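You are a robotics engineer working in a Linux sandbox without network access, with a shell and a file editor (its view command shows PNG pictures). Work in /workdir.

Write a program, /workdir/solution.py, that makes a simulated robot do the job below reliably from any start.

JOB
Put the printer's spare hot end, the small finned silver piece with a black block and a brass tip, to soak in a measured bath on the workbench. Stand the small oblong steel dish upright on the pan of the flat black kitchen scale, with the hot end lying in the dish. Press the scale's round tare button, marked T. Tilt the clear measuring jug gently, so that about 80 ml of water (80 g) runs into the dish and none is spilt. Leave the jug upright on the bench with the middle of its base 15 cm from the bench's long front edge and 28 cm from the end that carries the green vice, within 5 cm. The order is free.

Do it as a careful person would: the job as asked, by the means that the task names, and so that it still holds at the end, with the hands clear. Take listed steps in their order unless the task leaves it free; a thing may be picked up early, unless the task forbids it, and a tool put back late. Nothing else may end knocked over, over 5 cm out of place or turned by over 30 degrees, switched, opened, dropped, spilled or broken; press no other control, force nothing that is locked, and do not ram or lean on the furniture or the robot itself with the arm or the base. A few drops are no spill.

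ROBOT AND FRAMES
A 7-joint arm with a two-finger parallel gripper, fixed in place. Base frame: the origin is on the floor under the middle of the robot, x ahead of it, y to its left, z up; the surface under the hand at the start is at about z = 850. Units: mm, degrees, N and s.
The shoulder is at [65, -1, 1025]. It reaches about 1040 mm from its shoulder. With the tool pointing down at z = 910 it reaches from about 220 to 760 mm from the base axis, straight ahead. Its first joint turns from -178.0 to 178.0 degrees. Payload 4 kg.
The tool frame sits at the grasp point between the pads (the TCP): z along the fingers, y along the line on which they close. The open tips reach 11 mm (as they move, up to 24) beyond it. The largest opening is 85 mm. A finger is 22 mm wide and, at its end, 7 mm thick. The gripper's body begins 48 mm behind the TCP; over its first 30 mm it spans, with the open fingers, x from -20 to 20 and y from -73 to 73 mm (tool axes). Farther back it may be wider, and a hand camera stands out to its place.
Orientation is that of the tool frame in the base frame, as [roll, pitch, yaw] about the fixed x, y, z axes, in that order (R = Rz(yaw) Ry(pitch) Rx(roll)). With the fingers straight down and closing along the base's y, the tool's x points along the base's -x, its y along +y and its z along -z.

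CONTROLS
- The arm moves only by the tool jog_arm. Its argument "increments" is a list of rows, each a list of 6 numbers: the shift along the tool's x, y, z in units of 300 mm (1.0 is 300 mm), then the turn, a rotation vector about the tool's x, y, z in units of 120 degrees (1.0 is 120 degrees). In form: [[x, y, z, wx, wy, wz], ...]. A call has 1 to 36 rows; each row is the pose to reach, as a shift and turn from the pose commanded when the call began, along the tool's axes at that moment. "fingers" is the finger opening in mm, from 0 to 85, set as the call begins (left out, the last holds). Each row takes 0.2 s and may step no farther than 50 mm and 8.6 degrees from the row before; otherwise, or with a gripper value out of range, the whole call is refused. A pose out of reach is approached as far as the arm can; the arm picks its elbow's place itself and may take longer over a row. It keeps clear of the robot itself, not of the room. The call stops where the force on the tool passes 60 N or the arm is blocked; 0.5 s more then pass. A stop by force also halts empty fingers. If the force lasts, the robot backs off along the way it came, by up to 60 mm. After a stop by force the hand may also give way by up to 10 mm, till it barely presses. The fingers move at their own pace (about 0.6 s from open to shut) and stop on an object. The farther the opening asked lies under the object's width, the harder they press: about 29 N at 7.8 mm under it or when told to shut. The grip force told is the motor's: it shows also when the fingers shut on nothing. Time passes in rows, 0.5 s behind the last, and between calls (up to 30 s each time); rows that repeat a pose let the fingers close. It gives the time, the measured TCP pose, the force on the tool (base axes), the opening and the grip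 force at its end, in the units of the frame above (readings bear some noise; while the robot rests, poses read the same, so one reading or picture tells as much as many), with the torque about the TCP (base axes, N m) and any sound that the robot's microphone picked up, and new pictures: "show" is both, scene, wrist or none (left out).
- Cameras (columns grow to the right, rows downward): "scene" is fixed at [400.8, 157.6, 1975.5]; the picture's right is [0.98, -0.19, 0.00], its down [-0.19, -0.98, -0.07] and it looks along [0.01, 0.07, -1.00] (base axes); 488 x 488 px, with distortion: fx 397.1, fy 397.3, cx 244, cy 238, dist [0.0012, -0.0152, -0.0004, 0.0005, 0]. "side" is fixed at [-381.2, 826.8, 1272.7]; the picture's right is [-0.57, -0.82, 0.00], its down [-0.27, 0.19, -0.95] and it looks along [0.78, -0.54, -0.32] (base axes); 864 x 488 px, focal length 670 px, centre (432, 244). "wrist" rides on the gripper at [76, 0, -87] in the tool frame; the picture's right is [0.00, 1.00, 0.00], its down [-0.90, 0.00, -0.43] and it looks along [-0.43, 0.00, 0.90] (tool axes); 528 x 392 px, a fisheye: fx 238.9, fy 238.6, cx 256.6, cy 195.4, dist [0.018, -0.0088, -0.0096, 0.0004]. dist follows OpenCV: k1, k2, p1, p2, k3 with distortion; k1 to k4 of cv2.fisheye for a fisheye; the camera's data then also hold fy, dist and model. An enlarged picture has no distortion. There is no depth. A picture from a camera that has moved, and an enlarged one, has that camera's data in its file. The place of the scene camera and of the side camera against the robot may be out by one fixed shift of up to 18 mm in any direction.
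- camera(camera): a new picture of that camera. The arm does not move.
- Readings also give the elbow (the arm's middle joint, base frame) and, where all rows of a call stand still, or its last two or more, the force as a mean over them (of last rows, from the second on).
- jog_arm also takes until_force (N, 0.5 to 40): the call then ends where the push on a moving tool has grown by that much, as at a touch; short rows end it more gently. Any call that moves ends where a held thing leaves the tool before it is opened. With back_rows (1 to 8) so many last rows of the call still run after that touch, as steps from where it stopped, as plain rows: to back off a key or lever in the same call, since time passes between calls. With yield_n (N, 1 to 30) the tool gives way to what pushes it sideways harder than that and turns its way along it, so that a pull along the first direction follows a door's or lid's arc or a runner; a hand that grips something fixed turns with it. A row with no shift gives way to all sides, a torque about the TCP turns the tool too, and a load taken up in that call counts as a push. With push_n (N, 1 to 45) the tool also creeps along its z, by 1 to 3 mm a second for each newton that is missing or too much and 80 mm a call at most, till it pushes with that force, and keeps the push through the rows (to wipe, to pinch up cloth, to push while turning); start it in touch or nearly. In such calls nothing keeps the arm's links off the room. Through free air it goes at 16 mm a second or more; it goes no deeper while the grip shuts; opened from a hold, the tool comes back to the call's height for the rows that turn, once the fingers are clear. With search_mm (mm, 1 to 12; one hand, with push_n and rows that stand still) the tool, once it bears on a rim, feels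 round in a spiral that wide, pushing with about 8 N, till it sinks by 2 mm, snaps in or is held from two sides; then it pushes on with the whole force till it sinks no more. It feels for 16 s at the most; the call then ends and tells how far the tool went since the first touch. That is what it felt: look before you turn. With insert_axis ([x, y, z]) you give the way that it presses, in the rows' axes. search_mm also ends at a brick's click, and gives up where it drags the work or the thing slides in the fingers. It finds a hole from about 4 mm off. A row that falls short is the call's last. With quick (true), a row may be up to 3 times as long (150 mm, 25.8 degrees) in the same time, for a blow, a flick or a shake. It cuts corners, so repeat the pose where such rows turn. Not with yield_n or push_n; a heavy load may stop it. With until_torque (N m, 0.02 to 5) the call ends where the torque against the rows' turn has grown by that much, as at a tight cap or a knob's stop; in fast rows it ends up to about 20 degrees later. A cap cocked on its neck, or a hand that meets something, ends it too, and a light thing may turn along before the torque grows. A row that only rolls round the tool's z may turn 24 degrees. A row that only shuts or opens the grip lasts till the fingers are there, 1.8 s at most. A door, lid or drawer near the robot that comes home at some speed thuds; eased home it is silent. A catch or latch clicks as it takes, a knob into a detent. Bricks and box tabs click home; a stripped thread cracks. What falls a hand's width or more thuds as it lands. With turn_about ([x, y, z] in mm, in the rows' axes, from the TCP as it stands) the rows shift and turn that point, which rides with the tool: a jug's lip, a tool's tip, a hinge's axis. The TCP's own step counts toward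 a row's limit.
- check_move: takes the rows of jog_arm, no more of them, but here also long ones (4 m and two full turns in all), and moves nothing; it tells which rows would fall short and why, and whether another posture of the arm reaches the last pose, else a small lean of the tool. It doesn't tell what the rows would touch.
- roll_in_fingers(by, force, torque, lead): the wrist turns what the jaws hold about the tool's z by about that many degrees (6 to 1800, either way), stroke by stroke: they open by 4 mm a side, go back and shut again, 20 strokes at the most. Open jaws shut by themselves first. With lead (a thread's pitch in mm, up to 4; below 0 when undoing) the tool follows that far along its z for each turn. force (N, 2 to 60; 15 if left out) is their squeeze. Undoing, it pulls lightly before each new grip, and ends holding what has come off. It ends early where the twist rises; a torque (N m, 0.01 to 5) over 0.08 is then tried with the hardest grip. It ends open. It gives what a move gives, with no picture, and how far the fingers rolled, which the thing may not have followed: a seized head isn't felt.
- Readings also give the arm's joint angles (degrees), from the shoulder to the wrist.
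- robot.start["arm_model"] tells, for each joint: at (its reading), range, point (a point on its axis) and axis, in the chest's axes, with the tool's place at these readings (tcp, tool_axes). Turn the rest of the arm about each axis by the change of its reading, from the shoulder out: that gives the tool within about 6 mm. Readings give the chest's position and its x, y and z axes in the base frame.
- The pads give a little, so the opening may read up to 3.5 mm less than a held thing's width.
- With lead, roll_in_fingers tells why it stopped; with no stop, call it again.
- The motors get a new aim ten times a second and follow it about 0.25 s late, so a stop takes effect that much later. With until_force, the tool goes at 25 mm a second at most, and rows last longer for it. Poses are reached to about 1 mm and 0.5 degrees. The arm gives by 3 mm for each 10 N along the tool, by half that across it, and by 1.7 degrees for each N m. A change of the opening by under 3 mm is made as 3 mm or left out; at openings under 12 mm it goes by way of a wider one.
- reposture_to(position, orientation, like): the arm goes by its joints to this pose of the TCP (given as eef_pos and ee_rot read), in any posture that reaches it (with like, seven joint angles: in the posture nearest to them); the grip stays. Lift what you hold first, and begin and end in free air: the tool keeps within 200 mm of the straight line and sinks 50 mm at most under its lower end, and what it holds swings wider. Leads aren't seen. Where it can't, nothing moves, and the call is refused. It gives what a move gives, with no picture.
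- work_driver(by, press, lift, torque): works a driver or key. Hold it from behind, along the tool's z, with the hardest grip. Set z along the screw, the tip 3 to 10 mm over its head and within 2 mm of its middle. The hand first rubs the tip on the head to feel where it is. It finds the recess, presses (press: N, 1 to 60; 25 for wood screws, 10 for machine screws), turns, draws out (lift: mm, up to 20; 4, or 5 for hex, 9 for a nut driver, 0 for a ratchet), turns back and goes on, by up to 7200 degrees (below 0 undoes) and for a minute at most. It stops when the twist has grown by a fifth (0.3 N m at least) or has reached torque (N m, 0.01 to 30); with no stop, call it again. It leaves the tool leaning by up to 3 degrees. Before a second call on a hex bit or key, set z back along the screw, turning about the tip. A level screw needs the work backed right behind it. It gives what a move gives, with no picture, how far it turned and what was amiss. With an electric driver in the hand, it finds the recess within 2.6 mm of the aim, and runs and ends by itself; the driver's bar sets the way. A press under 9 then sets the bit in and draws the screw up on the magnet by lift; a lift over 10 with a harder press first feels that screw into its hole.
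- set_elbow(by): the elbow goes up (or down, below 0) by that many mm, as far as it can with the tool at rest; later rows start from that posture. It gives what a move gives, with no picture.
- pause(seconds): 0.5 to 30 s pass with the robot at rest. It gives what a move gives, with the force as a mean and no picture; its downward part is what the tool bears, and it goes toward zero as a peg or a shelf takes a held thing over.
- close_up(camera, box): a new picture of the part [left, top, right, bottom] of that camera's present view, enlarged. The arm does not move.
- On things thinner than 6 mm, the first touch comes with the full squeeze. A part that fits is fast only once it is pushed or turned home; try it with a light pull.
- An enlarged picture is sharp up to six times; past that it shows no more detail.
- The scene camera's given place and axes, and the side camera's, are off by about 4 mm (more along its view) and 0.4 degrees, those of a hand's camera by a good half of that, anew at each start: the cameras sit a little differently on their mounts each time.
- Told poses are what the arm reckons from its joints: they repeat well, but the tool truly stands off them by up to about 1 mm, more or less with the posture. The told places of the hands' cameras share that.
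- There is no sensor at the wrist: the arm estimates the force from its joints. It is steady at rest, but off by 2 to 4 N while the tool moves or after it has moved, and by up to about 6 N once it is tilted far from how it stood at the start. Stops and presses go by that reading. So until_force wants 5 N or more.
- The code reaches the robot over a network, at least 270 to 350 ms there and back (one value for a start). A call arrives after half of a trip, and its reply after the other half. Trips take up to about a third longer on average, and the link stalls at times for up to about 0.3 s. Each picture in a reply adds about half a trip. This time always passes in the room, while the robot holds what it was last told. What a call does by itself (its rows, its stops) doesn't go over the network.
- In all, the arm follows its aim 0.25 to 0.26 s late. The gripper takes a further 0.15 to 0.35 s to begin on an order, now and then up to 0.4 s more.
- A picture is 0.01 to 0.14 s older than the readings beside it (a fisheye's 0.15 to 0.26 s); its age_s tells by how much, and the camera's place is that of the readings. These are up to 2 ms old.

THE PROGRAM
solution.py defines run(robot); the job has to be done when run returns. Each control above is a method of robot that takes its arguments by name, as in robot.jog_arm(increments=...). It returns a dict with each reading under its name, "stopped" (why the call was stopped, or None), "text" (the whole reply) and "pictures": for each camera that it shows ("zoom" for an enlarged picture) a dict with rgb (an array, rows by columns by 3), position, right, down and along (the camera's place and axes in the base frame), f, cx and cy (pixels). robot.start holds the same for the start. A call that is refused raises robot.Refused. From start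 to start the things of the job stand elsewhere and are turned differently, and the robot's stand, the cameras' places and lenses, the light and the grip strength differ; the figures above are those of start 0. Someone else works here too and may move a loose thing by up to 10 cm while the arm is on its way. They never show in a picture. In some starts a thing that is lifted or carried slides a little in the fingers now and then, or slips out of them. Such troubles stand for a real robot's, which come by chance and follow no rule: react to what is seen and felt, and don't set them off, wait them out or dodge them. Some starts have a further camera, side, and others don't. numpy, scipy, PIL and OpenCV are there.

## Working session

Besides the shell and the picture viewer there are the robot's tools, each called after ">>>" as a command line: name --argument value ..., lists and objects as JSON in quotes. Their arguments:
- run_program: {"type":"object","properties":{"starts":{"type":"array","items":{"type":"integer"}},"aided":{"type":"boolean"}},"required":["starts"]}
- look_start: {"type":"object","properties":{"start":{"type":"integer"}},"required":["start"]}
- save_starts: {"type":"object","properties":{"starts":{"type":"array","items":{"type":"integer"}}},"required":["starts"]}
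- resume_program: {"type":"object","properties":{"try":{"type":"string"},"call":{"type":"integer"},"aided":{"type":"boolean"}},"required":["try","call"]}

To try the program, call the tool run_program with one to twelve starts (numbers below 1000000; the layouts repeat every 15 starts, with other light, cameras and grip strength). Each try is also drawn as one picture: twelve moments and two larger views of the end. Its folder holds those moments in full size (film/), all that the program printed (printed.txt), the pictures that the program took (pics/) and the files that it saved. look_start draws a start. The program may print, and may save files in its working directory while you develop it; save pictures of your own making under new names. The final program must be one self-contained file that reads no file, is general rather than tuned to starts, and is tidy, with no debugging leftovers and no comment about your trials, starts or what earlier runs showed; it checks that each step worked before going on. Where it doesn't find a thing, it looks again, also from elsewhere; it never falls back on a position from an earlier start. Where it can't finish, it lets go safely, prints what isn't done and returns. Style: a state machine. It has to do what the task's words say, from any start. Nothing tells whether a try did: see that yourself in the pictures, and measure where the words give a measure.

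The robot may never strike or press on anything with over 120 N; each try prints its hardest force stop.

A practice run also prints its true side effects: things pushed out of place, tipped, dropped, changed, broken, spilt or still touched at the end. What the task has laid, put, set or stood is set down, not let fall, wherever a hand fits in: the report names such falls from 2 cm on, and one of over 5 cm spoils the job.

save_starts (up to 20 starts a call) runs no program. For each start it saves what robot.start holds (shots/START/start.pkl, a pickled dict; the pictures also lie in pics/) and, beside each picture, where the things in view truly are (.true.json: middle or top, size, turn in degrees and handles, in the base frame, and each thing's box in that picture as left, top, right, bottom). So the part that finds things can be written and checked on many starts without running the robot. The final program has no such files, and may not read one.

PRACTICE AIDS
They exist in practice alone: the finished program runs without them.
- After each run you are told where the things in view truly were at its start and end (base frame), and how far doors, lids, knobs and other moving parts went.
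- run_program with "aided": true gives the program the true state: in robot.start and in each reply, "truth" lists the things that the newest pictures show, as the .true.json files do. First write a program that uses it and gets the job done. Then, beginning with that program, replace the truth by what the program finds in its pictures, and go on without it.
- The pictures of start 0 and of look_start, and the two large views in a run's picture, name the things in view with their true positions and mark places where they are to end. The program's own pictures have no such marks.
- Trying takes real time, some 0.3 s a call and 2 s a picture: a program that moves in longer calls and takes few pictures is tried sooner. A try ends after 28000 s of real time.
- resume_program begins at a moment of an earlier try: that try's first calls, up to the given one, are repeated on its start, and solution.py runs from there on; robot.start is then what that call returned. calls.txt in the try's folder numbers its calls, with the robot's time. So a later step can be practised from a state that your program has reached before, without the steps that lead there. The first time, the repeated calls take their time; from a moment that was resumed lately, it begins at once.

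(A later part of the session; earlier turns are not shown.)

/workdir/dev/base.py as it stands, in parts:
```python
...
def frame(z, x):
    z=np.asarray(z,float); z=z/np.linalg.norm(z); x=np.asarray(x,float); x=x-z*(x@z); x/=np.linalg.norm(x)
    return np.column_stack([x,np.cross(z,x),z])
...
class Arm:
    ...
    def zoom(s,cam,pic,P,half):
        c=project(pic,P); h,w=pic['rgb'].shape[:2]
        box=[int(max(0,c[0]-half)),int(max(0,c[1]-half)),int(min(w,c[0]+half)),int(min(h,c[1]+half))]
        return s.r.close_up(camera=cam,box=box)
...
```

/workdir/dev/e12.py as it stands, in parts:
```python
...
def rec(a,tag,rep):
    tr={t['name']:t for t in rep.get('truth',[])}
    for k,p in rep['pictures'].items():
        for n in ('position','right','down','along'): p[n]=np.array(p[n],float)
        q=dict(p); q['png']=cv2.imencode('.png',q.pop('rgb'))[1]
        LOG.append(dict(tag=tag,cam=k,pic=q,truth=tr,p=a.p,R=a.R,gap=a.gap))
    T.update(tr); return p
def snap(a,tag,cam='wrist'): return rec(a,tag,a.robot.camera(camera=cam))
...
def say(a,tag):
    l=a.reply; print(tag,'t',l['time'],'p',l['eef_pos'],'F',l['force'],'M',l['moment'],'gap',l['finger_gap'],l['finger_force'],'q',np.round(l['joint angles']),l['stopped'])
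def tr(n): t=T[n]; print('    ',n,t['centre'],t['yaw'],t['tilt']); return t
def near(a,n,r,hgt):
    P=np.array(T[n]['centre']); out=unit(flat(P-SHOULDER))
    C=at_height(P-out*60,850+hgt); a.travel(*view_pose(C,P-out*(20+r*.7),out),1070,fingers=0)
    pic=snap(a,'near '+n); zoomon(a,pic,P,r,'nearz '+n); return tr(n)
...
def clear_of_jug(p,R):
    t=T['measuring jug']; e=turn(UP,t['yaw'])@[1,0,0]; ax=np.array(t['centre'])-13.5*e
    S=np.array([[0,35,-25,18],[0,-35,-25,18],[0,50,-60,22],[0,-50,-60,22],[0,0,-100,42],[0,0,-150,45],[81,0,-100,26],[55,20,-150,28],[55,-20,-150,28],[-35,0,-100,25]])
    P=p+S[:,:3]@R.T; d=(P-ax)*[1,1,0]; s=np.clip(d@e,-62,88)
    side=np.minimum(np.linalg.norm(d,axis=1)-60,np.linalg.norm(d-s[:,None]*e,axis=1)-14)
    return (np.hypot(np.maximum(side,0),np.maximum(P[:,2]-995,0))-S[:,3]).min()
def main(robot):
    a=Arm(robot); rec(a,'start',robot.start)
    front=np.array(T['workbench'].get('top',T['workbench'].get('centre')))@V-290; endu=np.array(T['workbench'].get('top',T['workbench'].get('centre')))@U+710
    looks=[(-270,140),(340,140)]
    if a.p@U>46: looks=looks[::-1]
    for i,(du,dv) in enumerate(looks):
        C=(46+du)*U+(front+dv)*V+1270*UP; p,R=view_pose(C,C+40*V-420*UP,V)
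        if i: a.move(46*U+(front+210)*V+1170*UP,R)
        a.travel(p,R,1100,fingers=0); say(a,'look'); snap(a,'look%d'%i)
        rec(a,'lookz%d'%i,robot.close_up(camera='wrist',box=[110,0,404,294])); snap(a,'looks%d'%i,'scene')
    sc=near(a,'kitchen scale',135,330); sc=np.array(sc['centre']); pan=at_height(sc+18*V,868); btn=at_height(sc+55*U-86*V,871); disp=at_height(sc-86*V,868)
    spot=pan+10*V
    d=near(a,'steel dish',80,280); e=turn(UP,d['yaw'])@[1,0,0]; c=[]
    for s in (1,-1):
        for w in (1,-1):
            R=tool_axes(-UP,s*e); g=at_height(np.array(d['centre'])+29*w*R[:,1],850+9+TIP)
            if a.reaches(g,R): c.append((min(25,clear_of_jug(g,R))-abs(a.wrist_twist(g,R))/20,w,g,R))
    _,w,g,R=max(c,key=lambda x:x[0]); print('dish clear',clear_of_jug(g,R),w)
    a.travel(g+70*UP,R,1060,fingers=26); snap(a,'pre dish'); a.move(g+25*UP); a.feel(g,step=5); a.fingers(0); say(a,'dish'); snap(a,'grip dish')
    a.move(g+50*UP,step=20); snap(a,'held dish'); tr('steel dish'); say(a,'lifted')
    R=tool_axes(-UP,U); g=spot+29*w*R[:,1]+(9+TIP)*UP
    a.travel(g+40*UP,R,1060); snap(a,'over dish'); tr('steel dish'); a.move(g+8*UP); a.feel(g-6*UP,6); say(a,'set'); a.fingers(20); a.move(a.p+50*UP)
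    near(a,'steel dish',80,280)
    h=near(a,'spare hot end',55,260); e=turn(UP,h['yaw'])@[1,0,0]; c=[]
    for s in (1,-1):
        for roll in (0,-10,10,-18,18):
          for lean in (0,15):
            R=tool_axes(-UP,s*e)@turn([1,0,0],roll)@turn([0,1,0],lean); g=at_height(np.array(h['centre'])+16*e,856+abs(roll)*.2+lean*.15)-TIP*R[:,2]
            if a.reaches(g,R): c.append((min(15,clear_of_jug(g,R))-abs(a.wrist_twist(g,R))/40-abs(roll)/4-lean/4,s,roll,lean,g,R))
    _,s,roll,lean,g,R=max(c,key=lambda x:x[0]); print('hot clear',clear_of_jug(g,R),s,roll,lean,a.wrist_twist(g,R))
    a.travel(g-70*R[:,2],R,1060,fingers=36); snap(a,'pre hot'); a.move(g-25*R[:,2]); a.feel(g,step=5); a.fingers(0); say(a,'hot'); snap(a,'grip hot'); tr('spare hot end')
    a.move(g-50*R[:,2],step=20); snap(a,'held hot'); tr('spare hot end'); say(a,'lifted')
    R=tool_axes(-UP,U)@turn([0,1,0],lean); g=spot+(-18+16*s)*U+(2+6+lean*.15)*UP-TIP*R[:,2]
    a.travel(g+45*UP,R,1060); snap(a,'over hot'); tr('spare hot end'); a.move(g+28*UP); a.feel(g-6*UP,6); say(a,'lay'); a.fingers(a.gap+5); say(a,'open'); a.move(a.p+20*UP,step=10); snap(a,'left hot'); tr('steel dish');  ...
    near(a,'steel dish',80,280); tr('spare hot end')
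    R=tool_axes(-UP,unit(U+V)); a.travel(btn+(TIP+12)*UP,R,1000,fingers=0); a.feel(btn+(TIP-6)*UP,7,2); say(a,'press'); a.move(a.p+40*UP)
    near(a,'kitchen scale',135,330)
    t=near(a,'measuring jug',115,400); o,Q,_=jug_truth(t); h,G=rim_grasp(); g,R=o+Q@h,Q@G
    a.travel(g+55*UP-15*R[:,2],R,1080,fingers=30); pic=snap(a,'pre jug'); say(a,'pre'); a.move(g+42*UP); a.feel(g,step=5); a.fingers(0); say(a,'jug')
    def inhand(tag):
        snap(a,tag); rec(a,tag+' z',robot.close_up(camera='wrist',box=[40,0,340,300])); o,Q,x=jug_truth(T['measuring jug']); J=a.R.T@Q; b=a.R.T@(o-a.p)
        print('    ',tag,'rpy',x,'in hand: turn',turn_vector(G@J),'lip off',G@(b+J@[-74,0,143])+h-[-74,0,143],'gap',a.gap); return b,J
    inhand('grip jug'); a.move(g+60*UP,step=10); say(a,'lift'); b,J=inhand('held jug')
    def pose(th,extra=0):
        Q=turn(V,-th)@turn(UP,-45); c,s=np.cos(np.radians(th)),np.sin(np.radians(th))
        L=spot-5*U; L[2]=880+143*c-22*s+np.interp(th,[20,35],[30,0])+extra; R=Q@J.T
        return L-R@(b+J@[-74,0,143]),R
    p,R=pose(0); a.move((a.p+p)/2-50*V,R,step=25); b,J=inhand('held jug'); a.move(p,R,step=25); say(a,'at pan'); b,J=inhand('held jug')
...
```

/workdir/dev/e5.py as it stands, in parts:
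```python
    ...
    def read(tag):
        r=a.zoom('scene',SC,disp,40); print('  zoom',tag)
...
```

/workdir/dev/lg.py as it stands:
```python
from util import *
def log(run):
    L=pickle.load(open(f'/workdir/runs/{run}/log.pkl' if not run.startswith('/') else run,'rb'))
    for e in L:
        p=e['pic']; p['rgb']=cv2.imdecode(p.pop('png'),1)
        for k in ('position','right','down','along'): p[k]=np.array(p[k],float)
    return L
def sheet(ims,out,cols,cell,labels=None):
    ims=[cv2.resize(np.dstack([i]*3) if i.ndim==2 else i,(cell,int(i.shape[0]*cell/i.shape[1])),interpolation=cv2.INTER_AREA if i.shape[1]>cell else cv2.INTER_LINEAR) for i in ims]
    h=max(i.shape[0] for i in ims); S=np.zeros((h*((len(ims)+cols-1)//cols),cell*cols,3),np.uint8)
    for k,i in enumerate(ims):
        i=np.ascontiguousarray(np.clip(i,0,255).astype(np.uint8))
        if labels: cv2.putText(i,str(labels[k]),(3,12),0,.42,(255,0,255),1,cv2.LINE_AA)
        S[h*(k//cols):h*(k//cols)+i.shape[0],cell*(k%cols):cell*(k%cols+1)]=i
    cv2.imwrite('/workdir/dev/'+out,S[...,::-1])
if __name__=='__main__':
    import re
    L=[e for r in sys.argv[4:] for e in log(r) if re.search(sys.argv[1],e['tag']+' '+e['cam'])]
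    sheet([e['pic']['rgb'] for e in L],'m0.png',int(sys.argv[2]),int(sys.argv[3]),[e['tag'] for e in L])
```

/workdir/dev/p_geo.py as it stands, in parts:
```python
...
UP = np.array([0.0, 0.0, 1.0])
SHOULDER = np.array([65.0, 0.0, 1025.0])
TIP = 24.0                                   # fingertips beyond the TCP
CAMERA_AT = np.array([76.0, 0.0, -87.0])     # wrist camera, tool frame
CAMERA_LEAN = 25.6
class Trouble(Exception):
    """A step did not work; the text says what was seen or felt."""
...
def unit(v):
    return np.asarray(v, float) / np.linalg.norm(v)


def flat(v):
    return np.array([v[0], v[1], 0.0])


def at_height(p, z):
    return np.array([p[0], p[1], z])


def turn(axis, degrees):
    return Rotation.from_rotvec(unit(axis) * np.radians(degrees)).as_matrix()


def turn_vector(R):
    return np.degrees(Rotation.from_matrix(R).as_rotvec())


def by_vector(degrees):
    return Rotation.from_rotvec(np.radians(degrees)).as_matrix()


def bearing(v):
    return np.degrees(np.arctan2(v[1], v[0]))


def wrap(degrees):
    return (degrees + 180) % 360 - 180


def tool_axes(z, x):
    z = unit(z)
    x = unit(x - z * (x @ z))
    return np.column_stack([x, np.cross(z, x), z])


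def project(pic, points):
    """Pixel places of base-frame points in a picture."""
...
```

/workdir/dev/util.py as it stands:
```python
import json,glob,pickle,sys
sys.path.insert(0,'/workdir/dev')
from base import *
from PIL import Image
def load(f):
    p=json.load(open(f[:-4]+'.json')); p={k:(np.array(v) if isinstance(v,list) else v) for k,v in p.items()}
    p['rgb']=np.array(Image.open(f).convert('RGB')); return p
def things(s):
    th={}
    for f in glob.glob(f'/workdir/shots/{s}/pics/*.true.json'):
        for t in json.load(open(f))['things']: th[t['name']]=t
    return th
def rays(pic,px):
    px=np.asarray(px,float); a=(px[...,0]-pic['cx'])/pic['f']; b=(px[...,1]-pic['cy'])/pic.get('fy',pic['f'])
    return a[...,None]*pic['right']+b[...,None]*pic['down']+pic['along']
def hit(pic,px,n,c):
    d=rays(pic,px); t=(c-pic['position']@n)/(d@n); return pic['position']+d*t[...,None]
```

```bash
cd /workdir/dev; cat > p_arm.py <<'EOF'


# --------------------------------------------------------------------- arm

def wrist_of(p, R):
    return p - 310 * R[:, 2]


def wrist_twist(p, R):
    """How far the camera side of the hand is turned from facing outward."""
    return wrap(bearing(np.cross(UP, R[:, 1])) + 180 * (R[2, 2] > 0.9) - bearing(wrist_of(p, R) - SHOULDER))


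def spare_reach(p, R):
    return 732 - np.linalg.norm(wrist_of(p, R) - SHOULDER)


def within_reach(p, R):
    """The place p, drawn in level towards the robot as far as the arm needs."""
    d = wrist_of(p, R) - SHOULDER
    excess = np.hypot(d[0], d[1]) - np.sqrt(max(718 ** 2 - d[2] ** 2, 0))
    return p - unit(flat(d)) * max(excess, 0)


def view_pose(camera, target, top):
    """The tool pose that puts the wrist camera at 'camera', aimed at 'target'."""
    R = tool_axes(target - camera, top) @ turn([0, 1, 0], CAMERA_LEAN)
    return within_reach(camera - R @ CAMERA_AT, R), R


class Arm:
    """Moves the tool through poses given in the base frame."""

    def __init__(self, robot):
        self.robot = robot
        self.note(robot.start)

    def note(self, reply):
        self.reply = reply
        self.p = np.array(reply["eef_pos"], float)
        self.R = Rotation.from_euler("xyz", reply["ee_rot"], degrees=True).as_matrix()
        self.gap = reply["finger_gap"]
        self.joints = reply["joint angles"]
        self.stopped = reply.get("stopped")

    def follow(self, poses, start=None, **options):
        """Runs through the poses; False if the arm was stopped on the way."""
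        for i in range(0, len(poses), 36):
            p0, R0 = start or (self.p, self.R)
            rows = [np.r_[R0.T @ (p - p0) / 300, turn_vector(R0.T @ R) / 120].tolist()
                    for p, R in poses[i:i + 36]]
            self.note(self.robot.jog_arm(increments=rows, **options))
            start = poses[i:i + 36][-1]
            if self.stopped or np.linalg.norm(start[0] - self.p) > 12:
                return False
        return True

    def path(self, p, R, step, spin):
        """An eased line that keeps the wrist off the base axis and the last joint off its stop."""
        first, last = (flat(wrist_of(*pose) - SHOULDER) for pose in ((self.p, self.R), (p, R)))
        twist = self.joints[6] + wrap(wrist_twist(self.p, self.R) - self.joints[6])
        yaw = wrap(bearing(last) - bearing(first)) + wrist_twist(p, R) - twist
        rest = turn_vector(self.R.T @ turn(UP, -yaw) @ R)
        need = max(np.linalg.norm(p - self.p) / step, (abs(yaw) + np.linalg.norm(rest)) / spin)
        t = np.linspace(0, 1, int(1.5 * need) + 2)[1:]
        poses = []
        for s in t * t * (3 - 2 * t):
            here, axes = self.p + (p - self.p) * s, turn(UP, yaw * s) @ self.R @ by_vector(rest * s)
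            out = flat(wrist_of(here, axes) - SHOULDER)
            least = min(400, np.linalg.norm(first) * (1 - s) + np.linalg.norm(last) * s)
            poses.append((here + unit(out) * max(0, least - np.linalg.norm(out)), axes))
        longest = np.linalg.norm(np.diff([self.p] + [q for q, _ in poses], axis=0), axis=1).max()
        return poses if longest < 49 else self.path(p, R, step * 0.8, spin * 0.8)

    def move(self, p, R=None, step=45, spin=8, **options):
        """A free move, which has to arrive."""
        if not self.follow(self.path(p, self.R if R is None else R, step, spin), **options):
            raise Trouble("the hand did not get where it was sent (%s)" % (self.stopped or "out of reach"))

    def feel(self, p, force=7, step=2.5):
        """A slow straight move that ends at a touch; True if it touched."""
        n = int(np.linalg.norm(p - self.p) / step) + 1
        poses = [(self.p + (p - self.p) * s, self.R) for s in np.arange(1, n + 1) / n]
        return not self.follow(poses, until_force=force)

    def fingers(self, opening):
        self.note(self.robot.jog_arm(increments=[[0] * 6] * 5, fingers=opening))

    def travel(self, p, R, over, **options):
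        """Goes to a pose by way of the height 'over'."""
        if self.p[2] < over - 5:
            self.move(within_reach(at_height(self.p, over), self.R))
        self.move(within_reach(at_height(p, max(over, p[2])), R), R, **options)
        if abs(self.joints[2]) > 25:
            self.note(self.robot.set_elbow(by=300))
        if np.linalg.norm(self.p - p) > 3:
            self.move(p, R)

    def unfold(self, p, R):
        """Goes to a pose in free air and takes up the plain elbow-up posture there."""
        like = [bearing(wrist_of(p, R) - SHOULDER), 15, 0, 75, 0, 70, wrist_twist(p, R)]
        try:
            self.note(self.robot.reposture_to(
                position=p.tolist(), like=[float(q) for q in like],
                orientation=Rotation.from_matrix(R).as_euler("xyz", degrees=True).tolist()))
        except self.robot.Refused:
            print("REFUSED")
            self.move(p, R)
EOF
python - <<'EOF'
s=open('e12.py').read()
a=s.index("    looks=[(-270"); b=s.index("    sc=near(")
s=s[:a]+'''    looks=[(-400,150),(400,150)]
    if a.p@U>46: looks=looks[::-1]
    for i,(du,dv) in enumerate(looks):
        C=(46+du)*U+(front+dv)*V+1270*UP; p,R=view_pose(C,C+30*V-du*.15*U-420*UP,V)
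        if i==0: a.unfold(p,R); a.fingers(0)
        else: a.travel(p,R,1100)
        say(a,'look'); snap(a,'look%d'%i)
        rec(a,'lookz%d'%i,robot.close_up(camera='wrist',box=[110,0,404,294])); snap(a,'looks%d'%i,'scene')
'''+s[b:]
a=s.index("    d=near(a,'steel dish'"); b=s.index("    R=tool_axes(-UP,unit(U+V))")
s=s[:a]+'''    d=near(a,'steel dish',80,280); e=turn(UP,d['yaw'])@[1,0,0]; c=[]
    def ok(g,R,up=55): return spare_reach(g+up*UP,R)>0 and abs(wrist_twist(g,R))<150
    for s in (1,-1):
      for w in (1,-1):
        for lean in (0,-12,12,-22,22):
          for f in (1,-1):
            R=tool_axes(-UP,s*e)@turn([0,1,0],lean); g=at_height(np.array(d['centre'])+29*w*R[:,1],859+abs(lean)*.12)-TIP*R[:,2]
            R2=tool_axes(-UP,f*U)@turn([0,1,0],lean); g2=spot+29*w*R2[:,1]+(9+abs(lean)*.12)*UP-TIP*R2[:,2]
            if ok(g,R) and ok(g2,R2,40): c.append((min(25,clear_of_jug(g,R))-abs(wrist_twist(g,R))/20-abs(wrist_twist(g2,R2))/40-abs(lean)/3,w,lean,f,g,R,g2,R2))
    _,w,lean,f,g,R,g2,R2=max(c,key=lambda x:x[0]); print('dish clear',clear_of_jug(g,R),w,lean,f)
    a.travel(g+55*UP,R,1060,fingers=26); snap(a,'pre dish'); a.move(g+25*UP); a.feel(g,step=5); a.fingers(0); say(a,'dish'); snap(a,'grip dish')
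    a.move(g+50*UP,step=20); snap(a,'held dish'); tr('steel dish'); say(a,'lifted')
    g=g2; a.travel(g+40*UP,R2,1060); snap(a,'over dish'); tr('steel dish'); a.move(g+8*UP); a.feel(g-6*UP,6); say(a,'set'); a.fingers(20); a.move(a.p+38*UP)
    near(a,'steel dish',80,280)
    h=near(a,'spare hot end',55,260); e=turn(UP,h['yaw'])@[1,0,0]; c=[]
    for s in (1,-1):
        for roll in (0,-10,10,-18,18):
          for lean in (0,-12,12,-22,22):
           for f in (1,-1):
            R=tool_axes(-UP,s*e)@turn([1,0,0],roll)@turn([0,1,0],lean); g=at_height(np.array(h['centre'])+16*e,855+abs(roll)*.2+abs(lean)*.17)-TIP*R[:,2]
            R2=tool_axes(-UP,f*U)@turn([0,1,0],lean); g2=spot+(-18+16*s*f)*U+(2+5+abs(lean)*.17)*UP-TIP*R2[:,2]
            if ok(g,R) and ok(g2,R2,42): c.append((min(15,clear_of_jug(g,R))-abs(wrist_twist(g,R))/40-abs(wrist_twist(g2,R2))/40-abs(roll)/3-abs(lean)/4+2*s*f,s,roll,lean,f,g,R,g2,R2))
    _,s,roll,lean,f,g,R,g2,R2=max(c,key=lambda x:x[0]); print('hot clear',clear_of_jug(g,R),s,roll,lean,f,wrist_twist(g,R))
    a.travel(g+55*UP,R,1060,fingers=36); snap(a,'pre hot'); a.move(g+25*UP); a.feel(g,step=5); a.fingers(0); say(a,'hot'); snap(a,'grip hot'); tr('spare hot end')
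    a.move(g+50*UP,step=20); snap(a,'held hot'); tr('spare hot end'); say(a,'lifted')
    g=g2; a.travel(g+42*UP,R2,1060); snap(a,'over hot'); tr('spare hot end'); a.move(g+28*UP); a.feel(g-6*UP,6); say(a,'lay'); a.fingers(a.gap+5); say(a,'open'); a.move(a.p+20*UP,step=10); snap(a,'left hot'); tr('steel dish'); a.move(a.p+20*UP)
    near(a,'steel dish',80,280); tr('spare hot end')
'''+s[b:]
s=s.replace("a.travel(g+55*UP-15*R[:,2],R,1080","a.travel(within_reach(g+55*UP,R),R,1080")
open('e12.py','w').write(s)
EOF
python - <<'EOF'
import re
s=open('/workdir/dev/p_arm.py').read()
s=s.replace("return wrap(bearing(np.cross(UP, R[:, 1])) + 180 * (R[2, 2] > 0.9) - bearing(wrist_of(p, R) - SHOULDER))","return wrap(bearing(np.cross(UP, R[:, 1])) - bearing(wrist_of(p, R) - SHOULDER))")
open('/workdir/dev/p_arm.py','w').write(s)
exec(open('/workdir/dev/p_geo.py').read()+s)
R=tool_axes(-UP,np.array([-1.,0,0])); print(wrist_twist(np.array([141,349,1181.]),R))
p,R=view_pose(np.array([500,0,1200.]),np.array([500,0,850.]),np.array([1.,0,0])); print(p,R,R@[-.432,0,.902])
EOF
cat p_geo.py p_arm.py e12.py > ../solution.py
```

```text
102.28521946730518
[ 469.05218814    0.         1088.70205329] [[ 0.90183253  0.          0.43208575]
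 [ 0.         -1.          0.        ]
 [ 0.43208575  0.         -0.90183253]] [ 1.49694012e-04  0.00000000e+00 -1.00011398e+00]
```

>>> run_program --starts '[5]' --aided true

```text
start 5: the program ran to its end; ended at 219 s after 112 calls; force stops 0; side effects: water jug is still touched; picture: runs/016_start5/film.png
truly, at the start (base frame, mm): spare hot end middle [501.0, 273.0, 861.0], turned -60.0 degrees; steel dish middle [587.0, 340.0, 864.0], turned -139.0 degrees; kitchen scale tare button middle [171.0, 564.0, 869.0], slid to -0.0 (shut 0.0, open 2.0); measuring jug middle [650.0, 226.0, 922.0], turned -45.0 degrees; workbench top [368.0, 382.0, 850.0], turned -135.0 degrees; kitchen scale pan top [206.0, 677.0, 868.0], turned -45.0 degrees; green circuit board middle [311.0, 502.0, 858.0], turned -135.0 degrees; blue circuit board middle [364.0, 449.0, 858.0], turned -125.0 degrees
truly, at the end (base frame, mm): spare hot end middle [200.0, 697.0, 883.0], turned 135.0 degrees; steel dish middle [213.0, 685.0, 882.0], turned 135.0 degrees; kitchen scale tare button middle [171.0, 564.0, 869.0], slid to -0.0 (shut 0.0, open 2.0); measuring jug middle [288.0, 611.0, 985.0], turned -44.0 degrees; workbench top [368.0, 382.0, 850.0], turned -135.0 degrees; kitchen scale pan top [206.0, 677.0, 868.0], turned -45.0 degrees; kitchen scale middle [193.0, 664.0, 859.0], turned -45.0 degrees; blue wire end middle [280.0, 570.0, 851.0], turned -120.0 degrees; small bolt middle [237.0, 527.0, 854.0], turned -5.0 degrees; hot plate dial middle [353.0, 658.0, 880.0], turned to 0.0 degrees (shut 0.0, open 220.0); small bolt middle [226.0, 490.0, 854.0], turned -115.0 degrees; half printed block middle [350.0, 591.0, 858.0], turned -108.0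 degrees; paste dabber middle [97.0, 738.0, 875.0], turned -115.0 degrees; green circuit board middle [311.0, 502.0, 858.0], turned -135.0 degrees; dryer dial middle [123.0, 802.0, 892.0], turned to 0.0 degrees (shut 0.0, open 270.0); small bolt middle [45.0, 676.0, 854.0], turned -60.0 degrees
truly, parts that move: kitchen scale tare button slides from 0 (shut) to 2 (open) mm: -0 at the start, -0 to 2 on the way, -0 at the end; dryer dial turns from 0 (shut) to 270 (open) degrees: 0 at the start, 0 to 0 on the way, 0 at the end; bath dial turns from 0 (shut) to 120 (open) degrees: 0 at the start, 0 to 0 on the way, 0 at the end; hot plate dial turns from 0 (shut) to 220 (open) degrees: 0 at the start, 0 to 0 on the way, 0 at the end; soldering dial turns from 0 (shut) to 220 (open) degrees: 0 at the start, 0 to 0 on the way, 0 at the end; sprung charger contact slides from 0 (shut) to 5 (open) mm: -0 at the start, -0 to -0 on the way, -0 at the end; dryer lid turns from 0 (shut) to 100 (open) degrees: -0 at the start, -0 to -0 on the way, -0 at the end
0.06] gap 16.1 22.3 q [  40.   38.    4.   85.   11.   58. -102.] None
     spare hot end [501.0, 273.0, 861.0] -60.0 0
     spare hot end [501.0, 273.0, 911.0] -60.0 0
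lifted t 116.1 p [505.9, 263.5, 930.7] F [-0.3, -1.2, -1.5] M [0.14, -0.14, -0.08] gap 16.1 22.7 q [  40.   35.    4.   81.   10.   66. -100.] None
     spare hot end [200.0, 697.0, 923.0] 135.0 0
lay t 137.9 p [192.1, 704.3, 902.6] F [0.9, -0.7, 1.8] M [-0.06, 0.19, 0.05] gap 16.1 22.5 q [ 67.  65. -36.  32.  23.  81.  51.] stopped in row 14: the force on the tool changed by as much as was asked; the commanded pose now lies on the row's line, as far along as the tool got
open t 140.2 p [192.0, 704.4, 902.6] F [0.8, -0.4, 1.1] M [-0.05, 0.2, 0.03] gap 21.1 0.0 q [ 67.  65. -36.  32.  23.  81.  51.] None
     steel dish [213.0, 685.0, 882.0] 135.0 0
     steel dish [213.0, 685.0, 882.0] 135.0 0
     spare hot end [200.0, 697.0, 883.0] 135.0 0
press t 162.5 p [170.9, 564.0, 892.2] F [0.0, -0.9, 6.5] M [0.07, 0.05, -0.07] gap 0.0 13.2 q [ 81.  43.   5.  71.  -4.  66. -76.] None
     kitchen scale [193.0, 664.0, 859.0] -45.0 0
     measuring jug [650.0, 226.0, 922.0] -45.0 0
pre t 184.5 p [587.8, 216.6, 1035.5] F [1.6, 0.2, 2.4] M [-0.33, 0.17, -0.05] gap 29.9 0.2 q [ 15.  38.  19.  64. -43.  89. -63.] None
jug t 191.3 p [588.2, 216.4, 980.8] F [1.5, -0.4, 2.3] M [-0.32, 0.46, -0.05] gap 6.4 22.9 q [ 15.  41.  18.  69. -43.  83. -59.] None
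     grip jug rpy [ -0.     0.14 -44.68] in hand: turn [0.5  0.24 0.22] lip off [-0.32  0.69  1.45] gap 6.4
lift t 195.2 p [588.5, 216.4, 1040.0] F [0.3, 0.3, -9.5] M [-0.23, 0.47, -0.08] gap 7.3 22.6 q [ 14.  38.  18.  62. -42.  90. -64.] None
     held jug rpy [  1.39   1.39 -45.24] in hand: turn [ 1.63  1.28 -0.46] lip off [ 1.77 -0.94 -0.31] gap 7.3
     held jug rpy [ -3.16   0.17 -45.21] in hand: turn [-1.45  1.63 -0.42] lip off [2.26 2.46 0.45] gap 7.3
at pan t 206.3 p [210.0, 617.4, 1044.3] F [2.4, 0.0, -8.4] M [-0.2, 0.8, 0.1] gap 7.3 22.9 q [  74.   28.   10.   78.  -29.   53. -121.] None
     held jug rpy [ -1.61   0.61 -45.11] in hand: turn [-0.37  1.83 -0.63] lip off [1.75 1.58 1.24] gap 7.3
     tilt jug rpy [ -2.2  -14.96 -44.81] in hand: turn [-2.24  1.9  -0.24] lip off [2.02 2.84 1.18] gap 7.3
30 t 216.5 p [207.4, 615.8, 1016.2] F [0.7, -0.7, -9.3] M [-0.02, 0.71, 0.04] gap 6.8 22.6 q [  95.   38.   24.   64.   -3.   67. -139.] None
     tilt jug rpy [  1.21 -30.6  -44.13] in hand: turn [-0.57  1.13  0.43] lip off [-0.17  1.19 -0.11] gap 6.8
```

```bash
cd /workdir/dev; head -12 ../runs/016_start5/printed.txt | cut -c1-200; python lg.py '(look. wrist|lookz|pre |over |left|grip jug|tilt jug|pour|disp|held hot|nearz me)' 5 390 016_start5
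```

```text
REFUSED
look t 12.7 p [20.4, 498.3, 1158.0] F [-1.0, -1.1, -1.8] M [0.24, -0.08, 0.0] gap 0.0 18.4 q [ 88.  24. -40.  69.  46.  94. -76.] None
look t 30.6 p [563.4, -44.4, 1157.0] F [1.4, -0.3, 0.1] M [0.04, 0.28, 0.05] gap 0.0 18.7 q [-30.  20. -11.  69. -26.  85.  64.] None
     kitchen scale [193.0, 664.0, 859.0] -45.0 0
     steel dish [587.0, 340.0, 864.0] -139.0 0
dish clear 21.511544021057233 -1 -12 1
dish t 60.5 p [572.0, 365.3, 882.9] F [0.6, -0.4, 1.5] M [-0.03, 0.09, -0.07] gap 2.9 18.2 q [36. 64.  2. 29. -0. 98.  6.] None
     steel dish [586.0, 339.0, 915.0] -139.0 0
lifted t 62.8 p [572.0, 364.7, 933.8] F [0.8, 0.3, -0.7] M [-0.14, 0.3, -0.07] gap 2.9 17.6 q [ 36.  64.   2.  20.  -0. 108.   6.] None
     steel dish [212.0, 685.0, 923.0] 135.0 0
set t 75.6 p [236.9, 700.7, 900.9] F [1.1, 1.0, 3.2] M [-0.21, 0.07, 0.09] gap 2.9 18.2 q [  73.   64.    9.   28.  -19.   84. -113.] stopped in row 7: the force on the tool changed by as much as was 
     steel dish [213.0, 685.0, 882.0] 135.0 0
```

View /workdir/dev/m0.png

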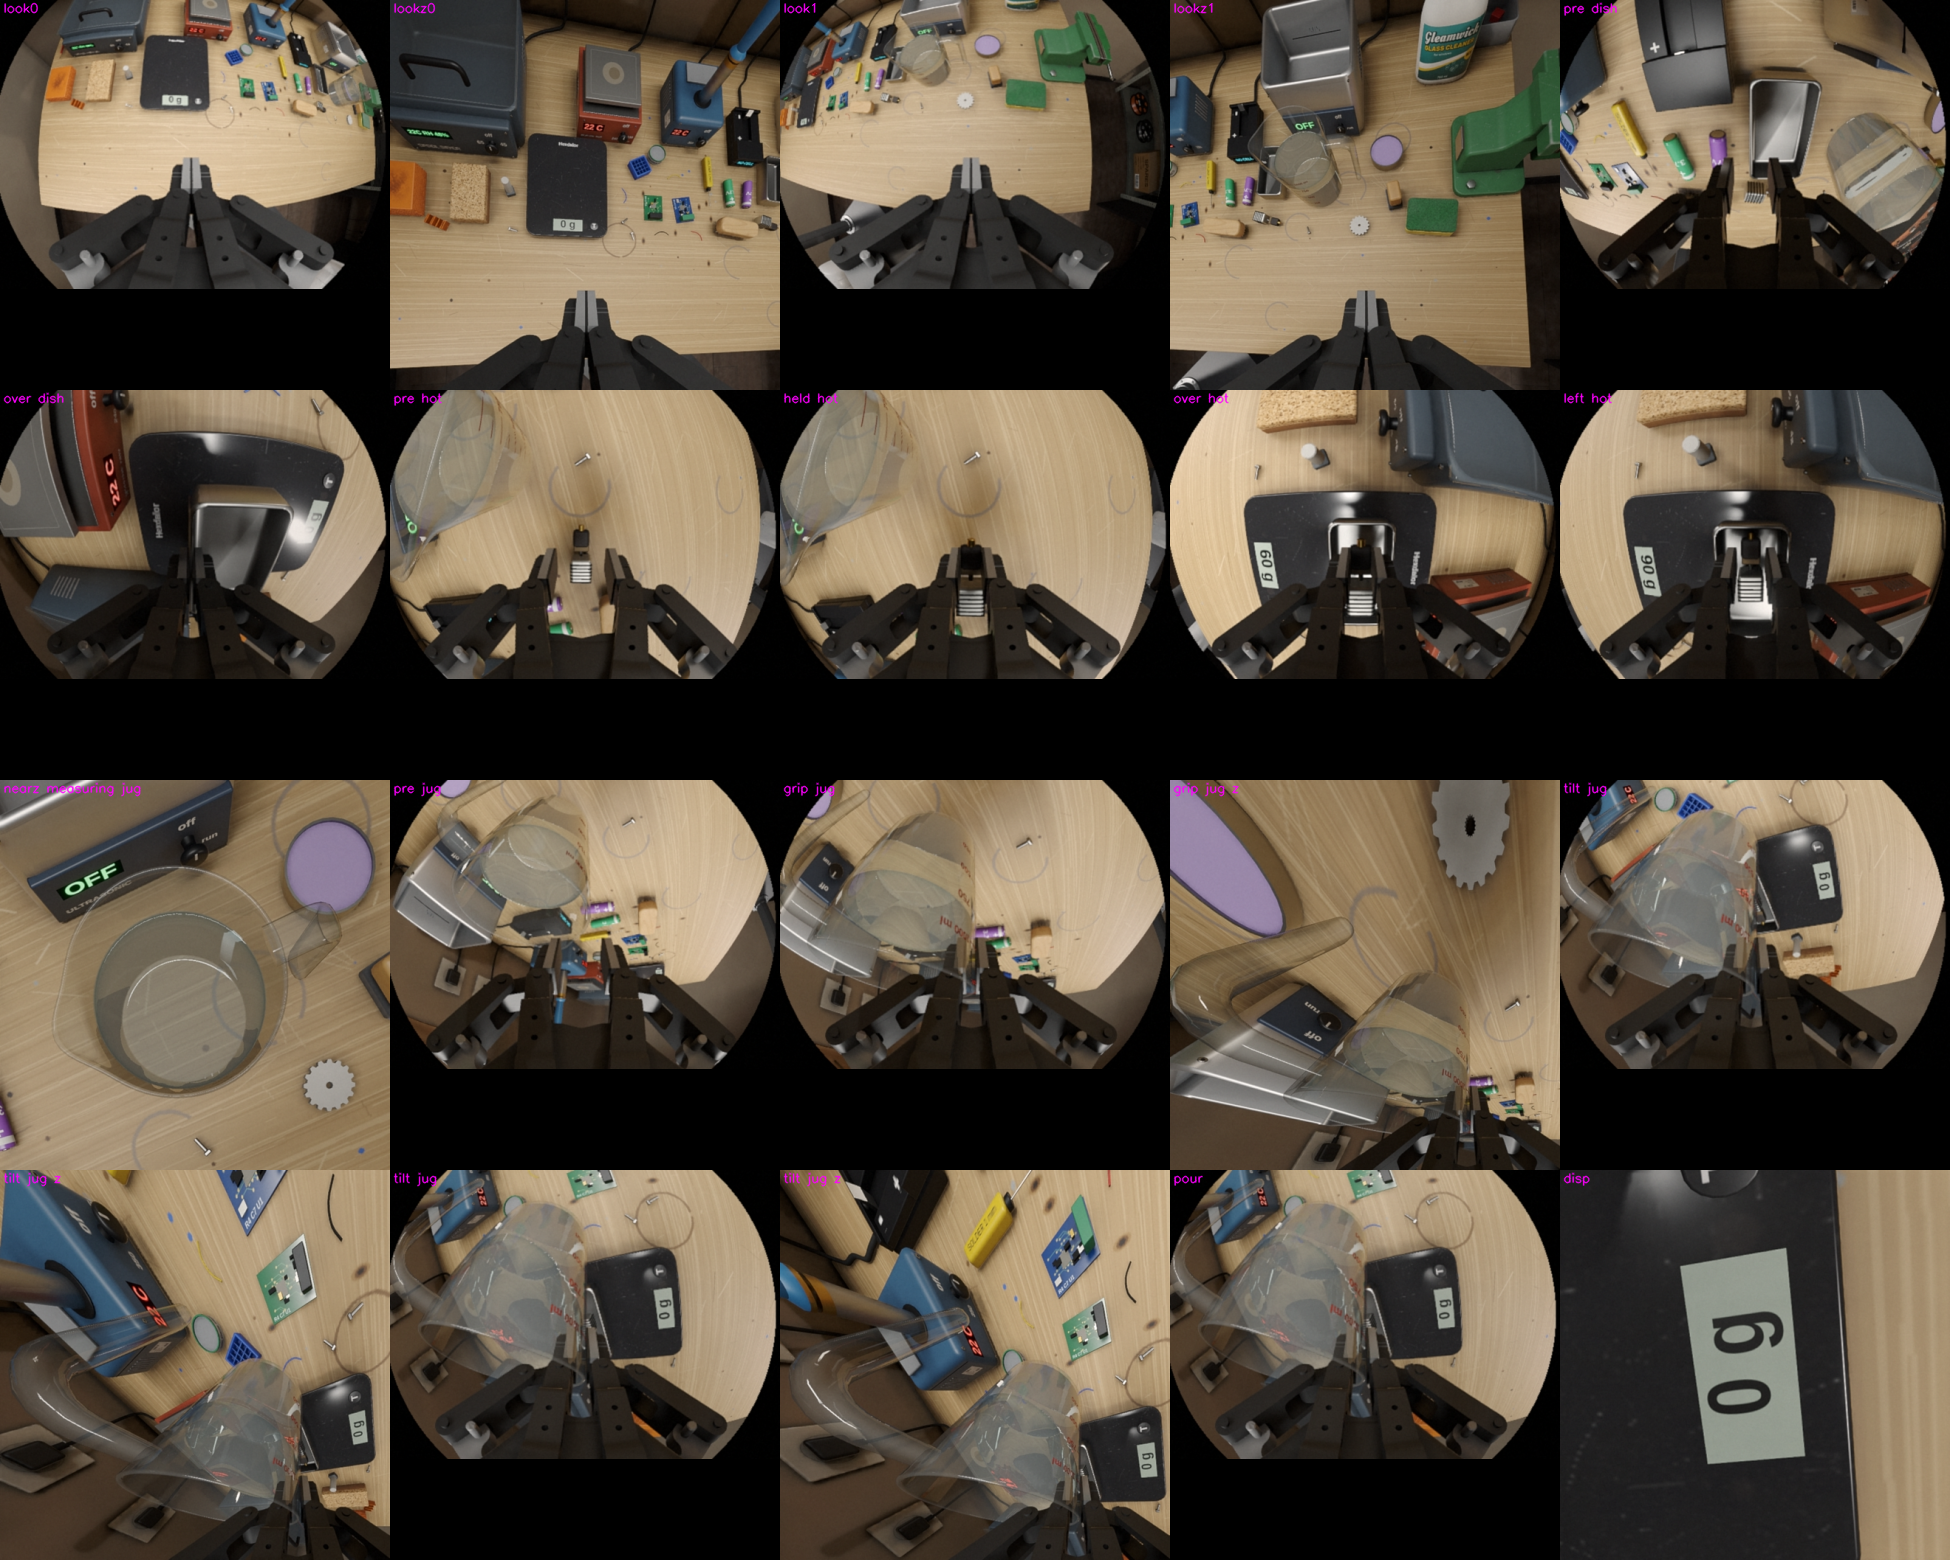

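```bash
cd /workdir/dev; cat > p_ocr.py <<'EOF'


# ------------------------------------------------------------- the display

def plane_view(pic, pose, half_x, half_y, scale, image=None):
    """The picture laid onto the x-y plane of a pose, 'scale' pixels to the mm, y upward."""
    origin, axes = pose
    xs = (np.arange(int(2 * half_x * scale)) + 0.5) / scale - half_x
    ys = half_y - (np.arange(int(2 * half_y * scale)) + 0.5) / scale
    px = project(pic, origin + xs[None, :, None] * axes[:, 0] + ys[:, None, None] * axes[:, 1])
    return cv2.remap(pic["rgb"] if image is None else image, px.astype(np.float32), None, cv2.INTER_LINEAR)


def glyph_shape(ink):
    shape = cv2.GaussianBlur(cv2.resize(np.float32(ink), (8, 12), interpolation=cv2.INTER_AREA), (0, 0), 0.5)
    return unit((shape - shape.mean()).ravel())


def display_glyphs(pic, pose):
    """The glyphs on the display at this pose, left to right, or None if it is not wholly in sight."""
    grey = cv2.GaussianBlur(plane_view(pic, pose, 46, 26, 4)[..., 1], (0, 0), 1)
    level, _ = cv2.threshold(grey[40:-40, 60:-60], 0, 255, cv2.THRESH_OTSU)
    labels, _ = ndimage.label(grey > level)
    window = ndimage.binary_fill_holes(labels == np.bincount(labels[70:-70, 90:-90].ravel(), minlength=2)[1:].argmax() + 1)
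    if window.sum() < 16 * 1100:
        return None
    box = cv2.minAreaRect(cv2.findNonZero(np.uint8(window)))
    long, short = max(box[1]) / 4, min(box[1]) / 4
    if not (56 < long < 68 and 21 < short < 30 and window.sum() > 0.8 * 16 * long * short):
        return None
    corners = cv2.boxPoints(box)
    corners = corners[np.argsort(np.arctan2(*(corners - box[0]).T[::-1]))]
    face = cv2.warpAffine(grey, cv2.getAffineTransform(corners[:3], np.float32([[0, 0], [244, 0], [244, 100]])),
                          (244, 100))[4:-4, 3:-3]
    paper = cv2.blur(cv2.morphologyEx(face, cv2.MORPH_CLOSE, np.ones((25, 25))), (15, 15))
    ink = 1 - face / (paper + 1.0)
    labels, _ = ndimage.label(ink > 0.5 * np.percentile(ink, 97))
    parts = sorted(((cols.start, cols.stop, labels[rows, cols] == i + 1)
                    for i, (rows, cols) in enumerate(ndimage.find_objects(labels))), key=lambda part: part[0])
    parts = [part for part in parts if part[2].sum() > 120 and part[2].shape[0] > 6 and part[2].shape[1] > 10]
    if len(parts) < 2 or abs(parts[0][0] + parts[-1][1] - face.shape[1]) > 26:
        return None
    return [part[2] for part in parts]
EOF
cat > t_ocr.py <<'EOF'
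from lg import *
exec(open('p_geo.py').read()+open('p_ocr.py').read())
def scale_pose(c): return at_height(np.array(c)-86*V,868),turn(UP,-45)
S=[]
for f,l in zip([69,71,74,76,78,81,83,85],['4','8','18','33','50','70','90','93']): S.append((load(f'/workdir/runs/013_start11/pics/0{f}_zoom.png'),scale_pose([228,629,0]),l))
for f in sorted(glob.glob('/workdir/runs/008_start10/pics/*zoom.png')): S.append((load(f),scale_pose([193,664,0]),'?'))
for e in log('016_start5'):
    if e['tag'] in('disp','pour','over hot','left hot','nearz kitchen scale','over dish'): S.append((e['pic'],scale_pose([193,664,0]),e['tag']))
ims=[];lab=[]
for pic,pose,l in S:
    g=display_glyphs(pic,pose); ims.append(plane_view(pic,pose,46,26,4)); lab.append((l,g and [x.shape for x in g]))
sheet(ims,'m0.png',5,368,lab)
EOF
python t_ocr.py
```

```text
(no output)
```

View /workdir/dev/m0.png

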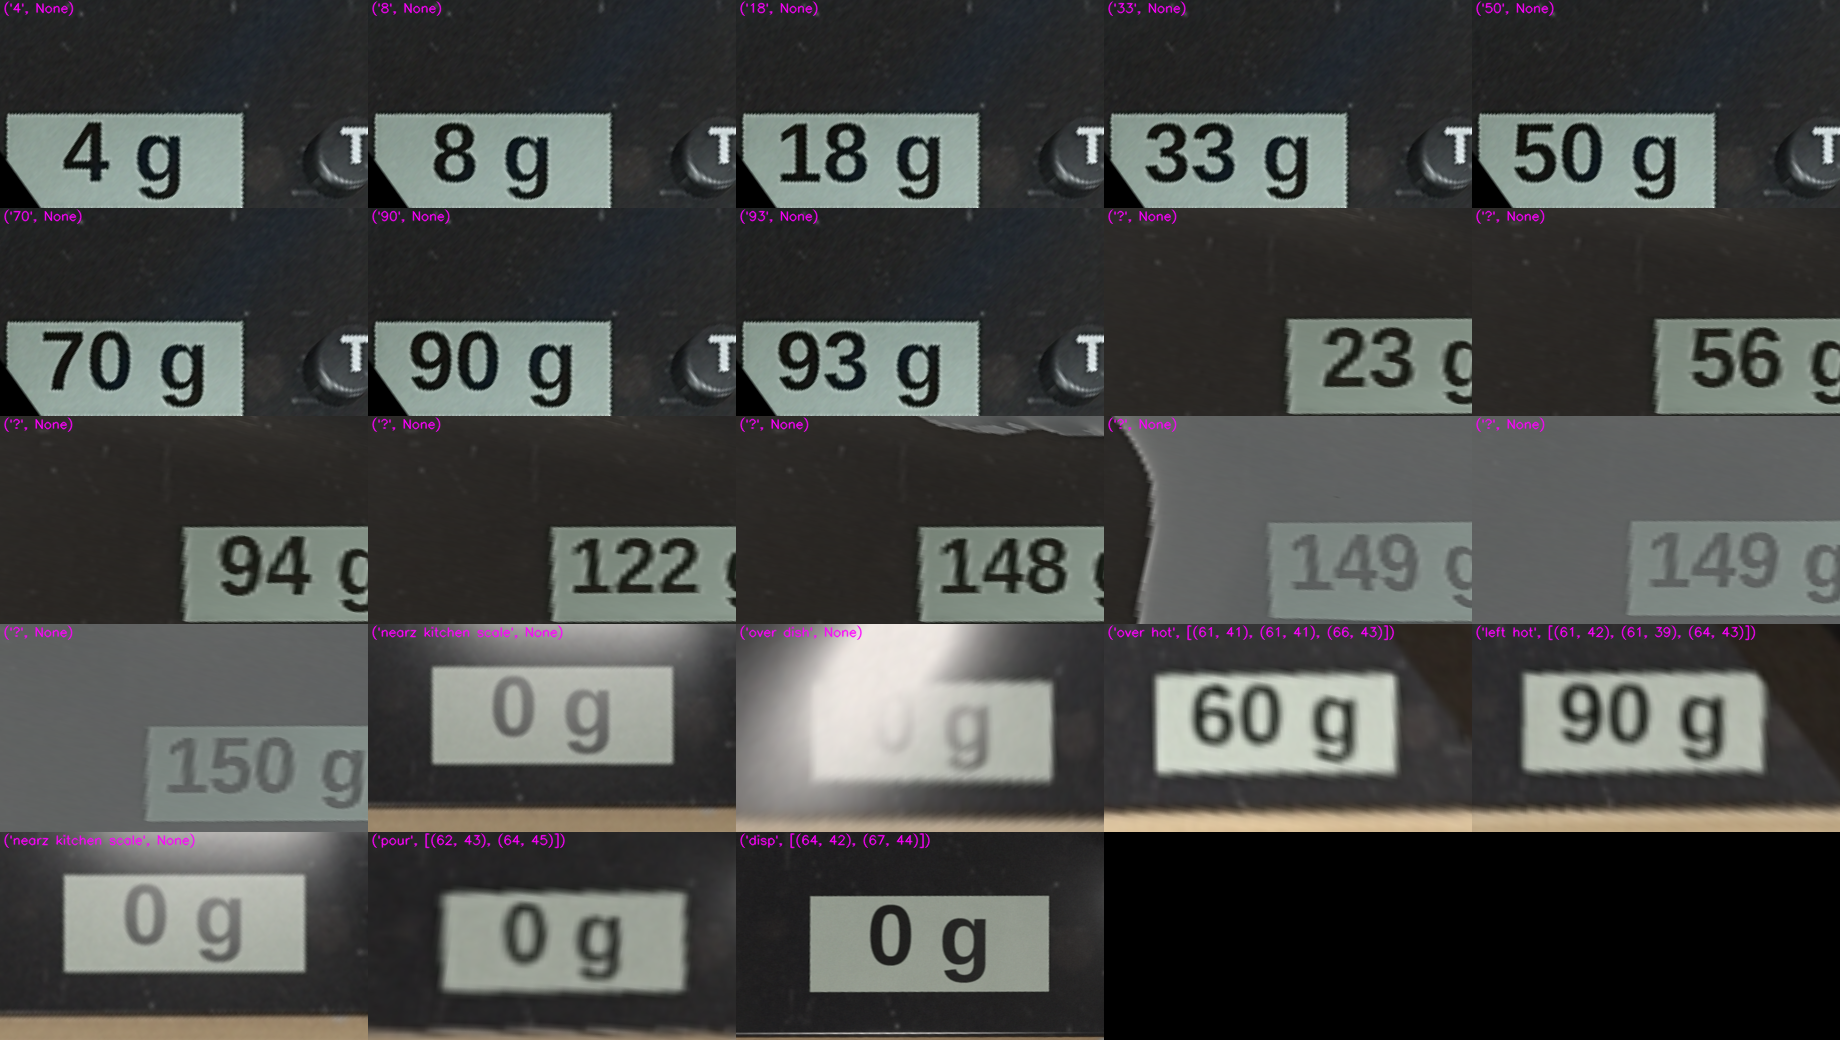

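```bash
cd /workdir/dev; cat > mk_glyphs.py <<'EOF'
from lg import *
exec(open('p_geo.py').read()+open('p_ocr.py').read())
def scale_pose(c,du=0,dv=0): return at_height(np.array(c)-86*V+du*U+dv*V,868),turn(UP,-45)
S=[]
for f,l in zip([69,71,74,76,78,81,83,85],['4','8','18','33','50','70','90','93']): S.append((load(f'/workdir/runs/013_start11/pics/0{f}_zoom.png'),scale_pose([228,629,0],-14.5,-14.5),l))
for f,l in zip(sorted(glob.glob('/workdir/runs/008_start10/pics/*zoom.png')),['23','56','94']): S.append((load(f),scale_pose([193,664,0],30,-14),l))
for e in log('016_start5'):
    if e['tag'] in('disp',): S.append((e['pic'],scale_pose([193,664,0]),'0'))
acc={}
for pic,pose,l in S:
    g=plane_view(pic,pose,46,26,8)[...,1].astype(np.float32); lev,_=cv2.threshold(np.uint8(g[120:-120,140:-140]),0,255,cv2.THRESH_OTSU)
    m=g>lev; lab,_=ndimage.label(m); k=np.bincount(lab[140:-140,180:-180].ravel())[1:].argmax()+1; w=ndimage.binary_fill_holes(lab==k)
    ink=w&~m; lab,_=ndimage.label(ink); ps=sorted([(c.start,c.stop,r.start,r.stop) for i,(r,c) in enumerate(ndimage.find_objects(lab)) if (lab==i+1).sum()>1000])
    gx=(ps[-1][0]+ps[-1][1])/2; base=np.mean([p[3] for p in ps[:-1]])
    print(l,[((p[0]+p[1])/2-gx)/8 for p in ps],[(p[3]-p[2])/8 for p in ps],(ps[-1][3]-base)/8,(gx-ndimage.center_of_mass(w)[1])/8,(base-ndimage.center_of_mass(w)[0])/8)
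    for i,ch in enumerate((l+'g')[::-1]):
        cx=gx if i==0 else gx-8*(18.1+11.9*(i-1)); cy=base-8*7.75+(8*4.25 if i==0 else 0)
        acc.setdefault(ch,[]).append(cv2.resize(cv2.getRectSubPix(np.float32(ink),(96,144),(cx-.5,cy-.5)),(12,18),interpolation=cv2.INTER_AREA))
G={k:np.mean(v,0) for k,v in sorted(acc.items())}
for k,v in G.items(): print('    "%s": "%s",'%(k,' '.join('%03x'%int(''.join('1' if x>.5 else '0' for x in r),2) for r in v)))
sheet([np.kron(v*255,np.ones((8,8))) for v in G.values()]+[np.kron((v>.5)*255,np.ones((8,8))) for v in G.values()],'m0.png',11,96)
EOF
python mk_glyphs.py
```

```text
4 [-18.0625, 0.0] [14.875, 16.0] 4.5 7.35966972964237 5.369619109736107
8 [-18.0, 0.0] [14.875, 15.75] 4.25 7.421484424611194 5.61954024315618
18 [-29.4375, -18.0, 0.0] [14.625, 15.0, 15.75] 4.3125 13.298335980363845 5.555644672249496
33 [-29.9375, -18.1875, 0.0] [14.875, 15.0, 15.75] 4.25 13.294549431194781 5.6164838020442325
50 [-29.6875, -18.0625, 0.0] [14.75, 15.0, 15.625] 4.125 13.292777973461448 5.615922844175493
70 [-29.8125, -18.0625, 0.0] [14.625, 15.0, 15.75] 4.3125 13.291083926179148 5.552488508800295
90 [-29.8125, -18.0625, 0.0] [14.875, 15.0, 15.625] 4.125 13.292790438458695 5.614193021160599
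93 [-29.8125, -18.1875, 0.0] [14.875, 15.0, 15.75] 4.25 13.296603854241283 5.6144993298980985
23 [-30.25, -18.3125, 0.0] [14.875, 15.0, 15.75] 4.1875 14.5433676021117 5.308558627396501
56 [-29.875, -18.25, 0.0] [14.875, 15.0, 15.75] 4.0625 14.536456885528438 5.4364770389725905
94 [-30.125, -18.0625, 0.0] [15.0, 14.75, 15.75] 4.1875 14.51745159209458 5.313920817901749
0 [-18.3125, 0.0] [15.25, 16.0] 4.25 8.702042018456709 5.447144228461724
    "0": "000 000 1f8 3fc 39c 70e 70e 70e 70e 70e 70e 70e 70e 30c 39c 1f8 0f0 000",
    "1": "000 000 070 1f0 3f0 370 070 070 070 070 070 070 070 070 078 3fe 3ee 000",
    "2": "000 000 1f8 3fc 79e 70e 00e 01c 03c 078 0f0 1e0 3c0 780 7fe 7fe 7fc 000",
    "3": "000 000 1f8 3fc 79e 70e 00e 01c 0f8 0f8 01c 00e 00e 70e 7fe 3fc 0f0 000",
    "4": "000 000 03c 03c 07c 0fc 0dc 19c 39c 31c 61c 61c fff 7fe 01c 01c 018 000",
    "5": "000 000 3fe 3fe 300 300 300 7f8 7fc 79e 00e 00e 00e 70e 7de 3fc 0f0 000",
    "6": "000 000 1f8 3fc 39e 700 700 778 7fc 79e 70e 70e 70e 30e 3fc 1fc 060 000",
    "7": "000 000 7fe 7fe 00e 00c 01c 018 038 070 070 0e0 0e0 0e0 0c0 1c0 0c0 000",
    "8": "000 000 1f8 3fc 78e 70e 70e 39c 1f8 1f8 70e 70e 70e 70e 79e 3fc 0f0 000",
    "9": "000 000 1f8 3fc 79c 70e 70e 70e 70e 3fe 3fe 04e 00e 30c 3bc 3f8 0f0 000",
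    "g": "000 1e6 3fe 70e 70e 70e 70e 70e 70e 70e 3fe 1ee 00e 00e 78e 3fc 0f0 000",
```

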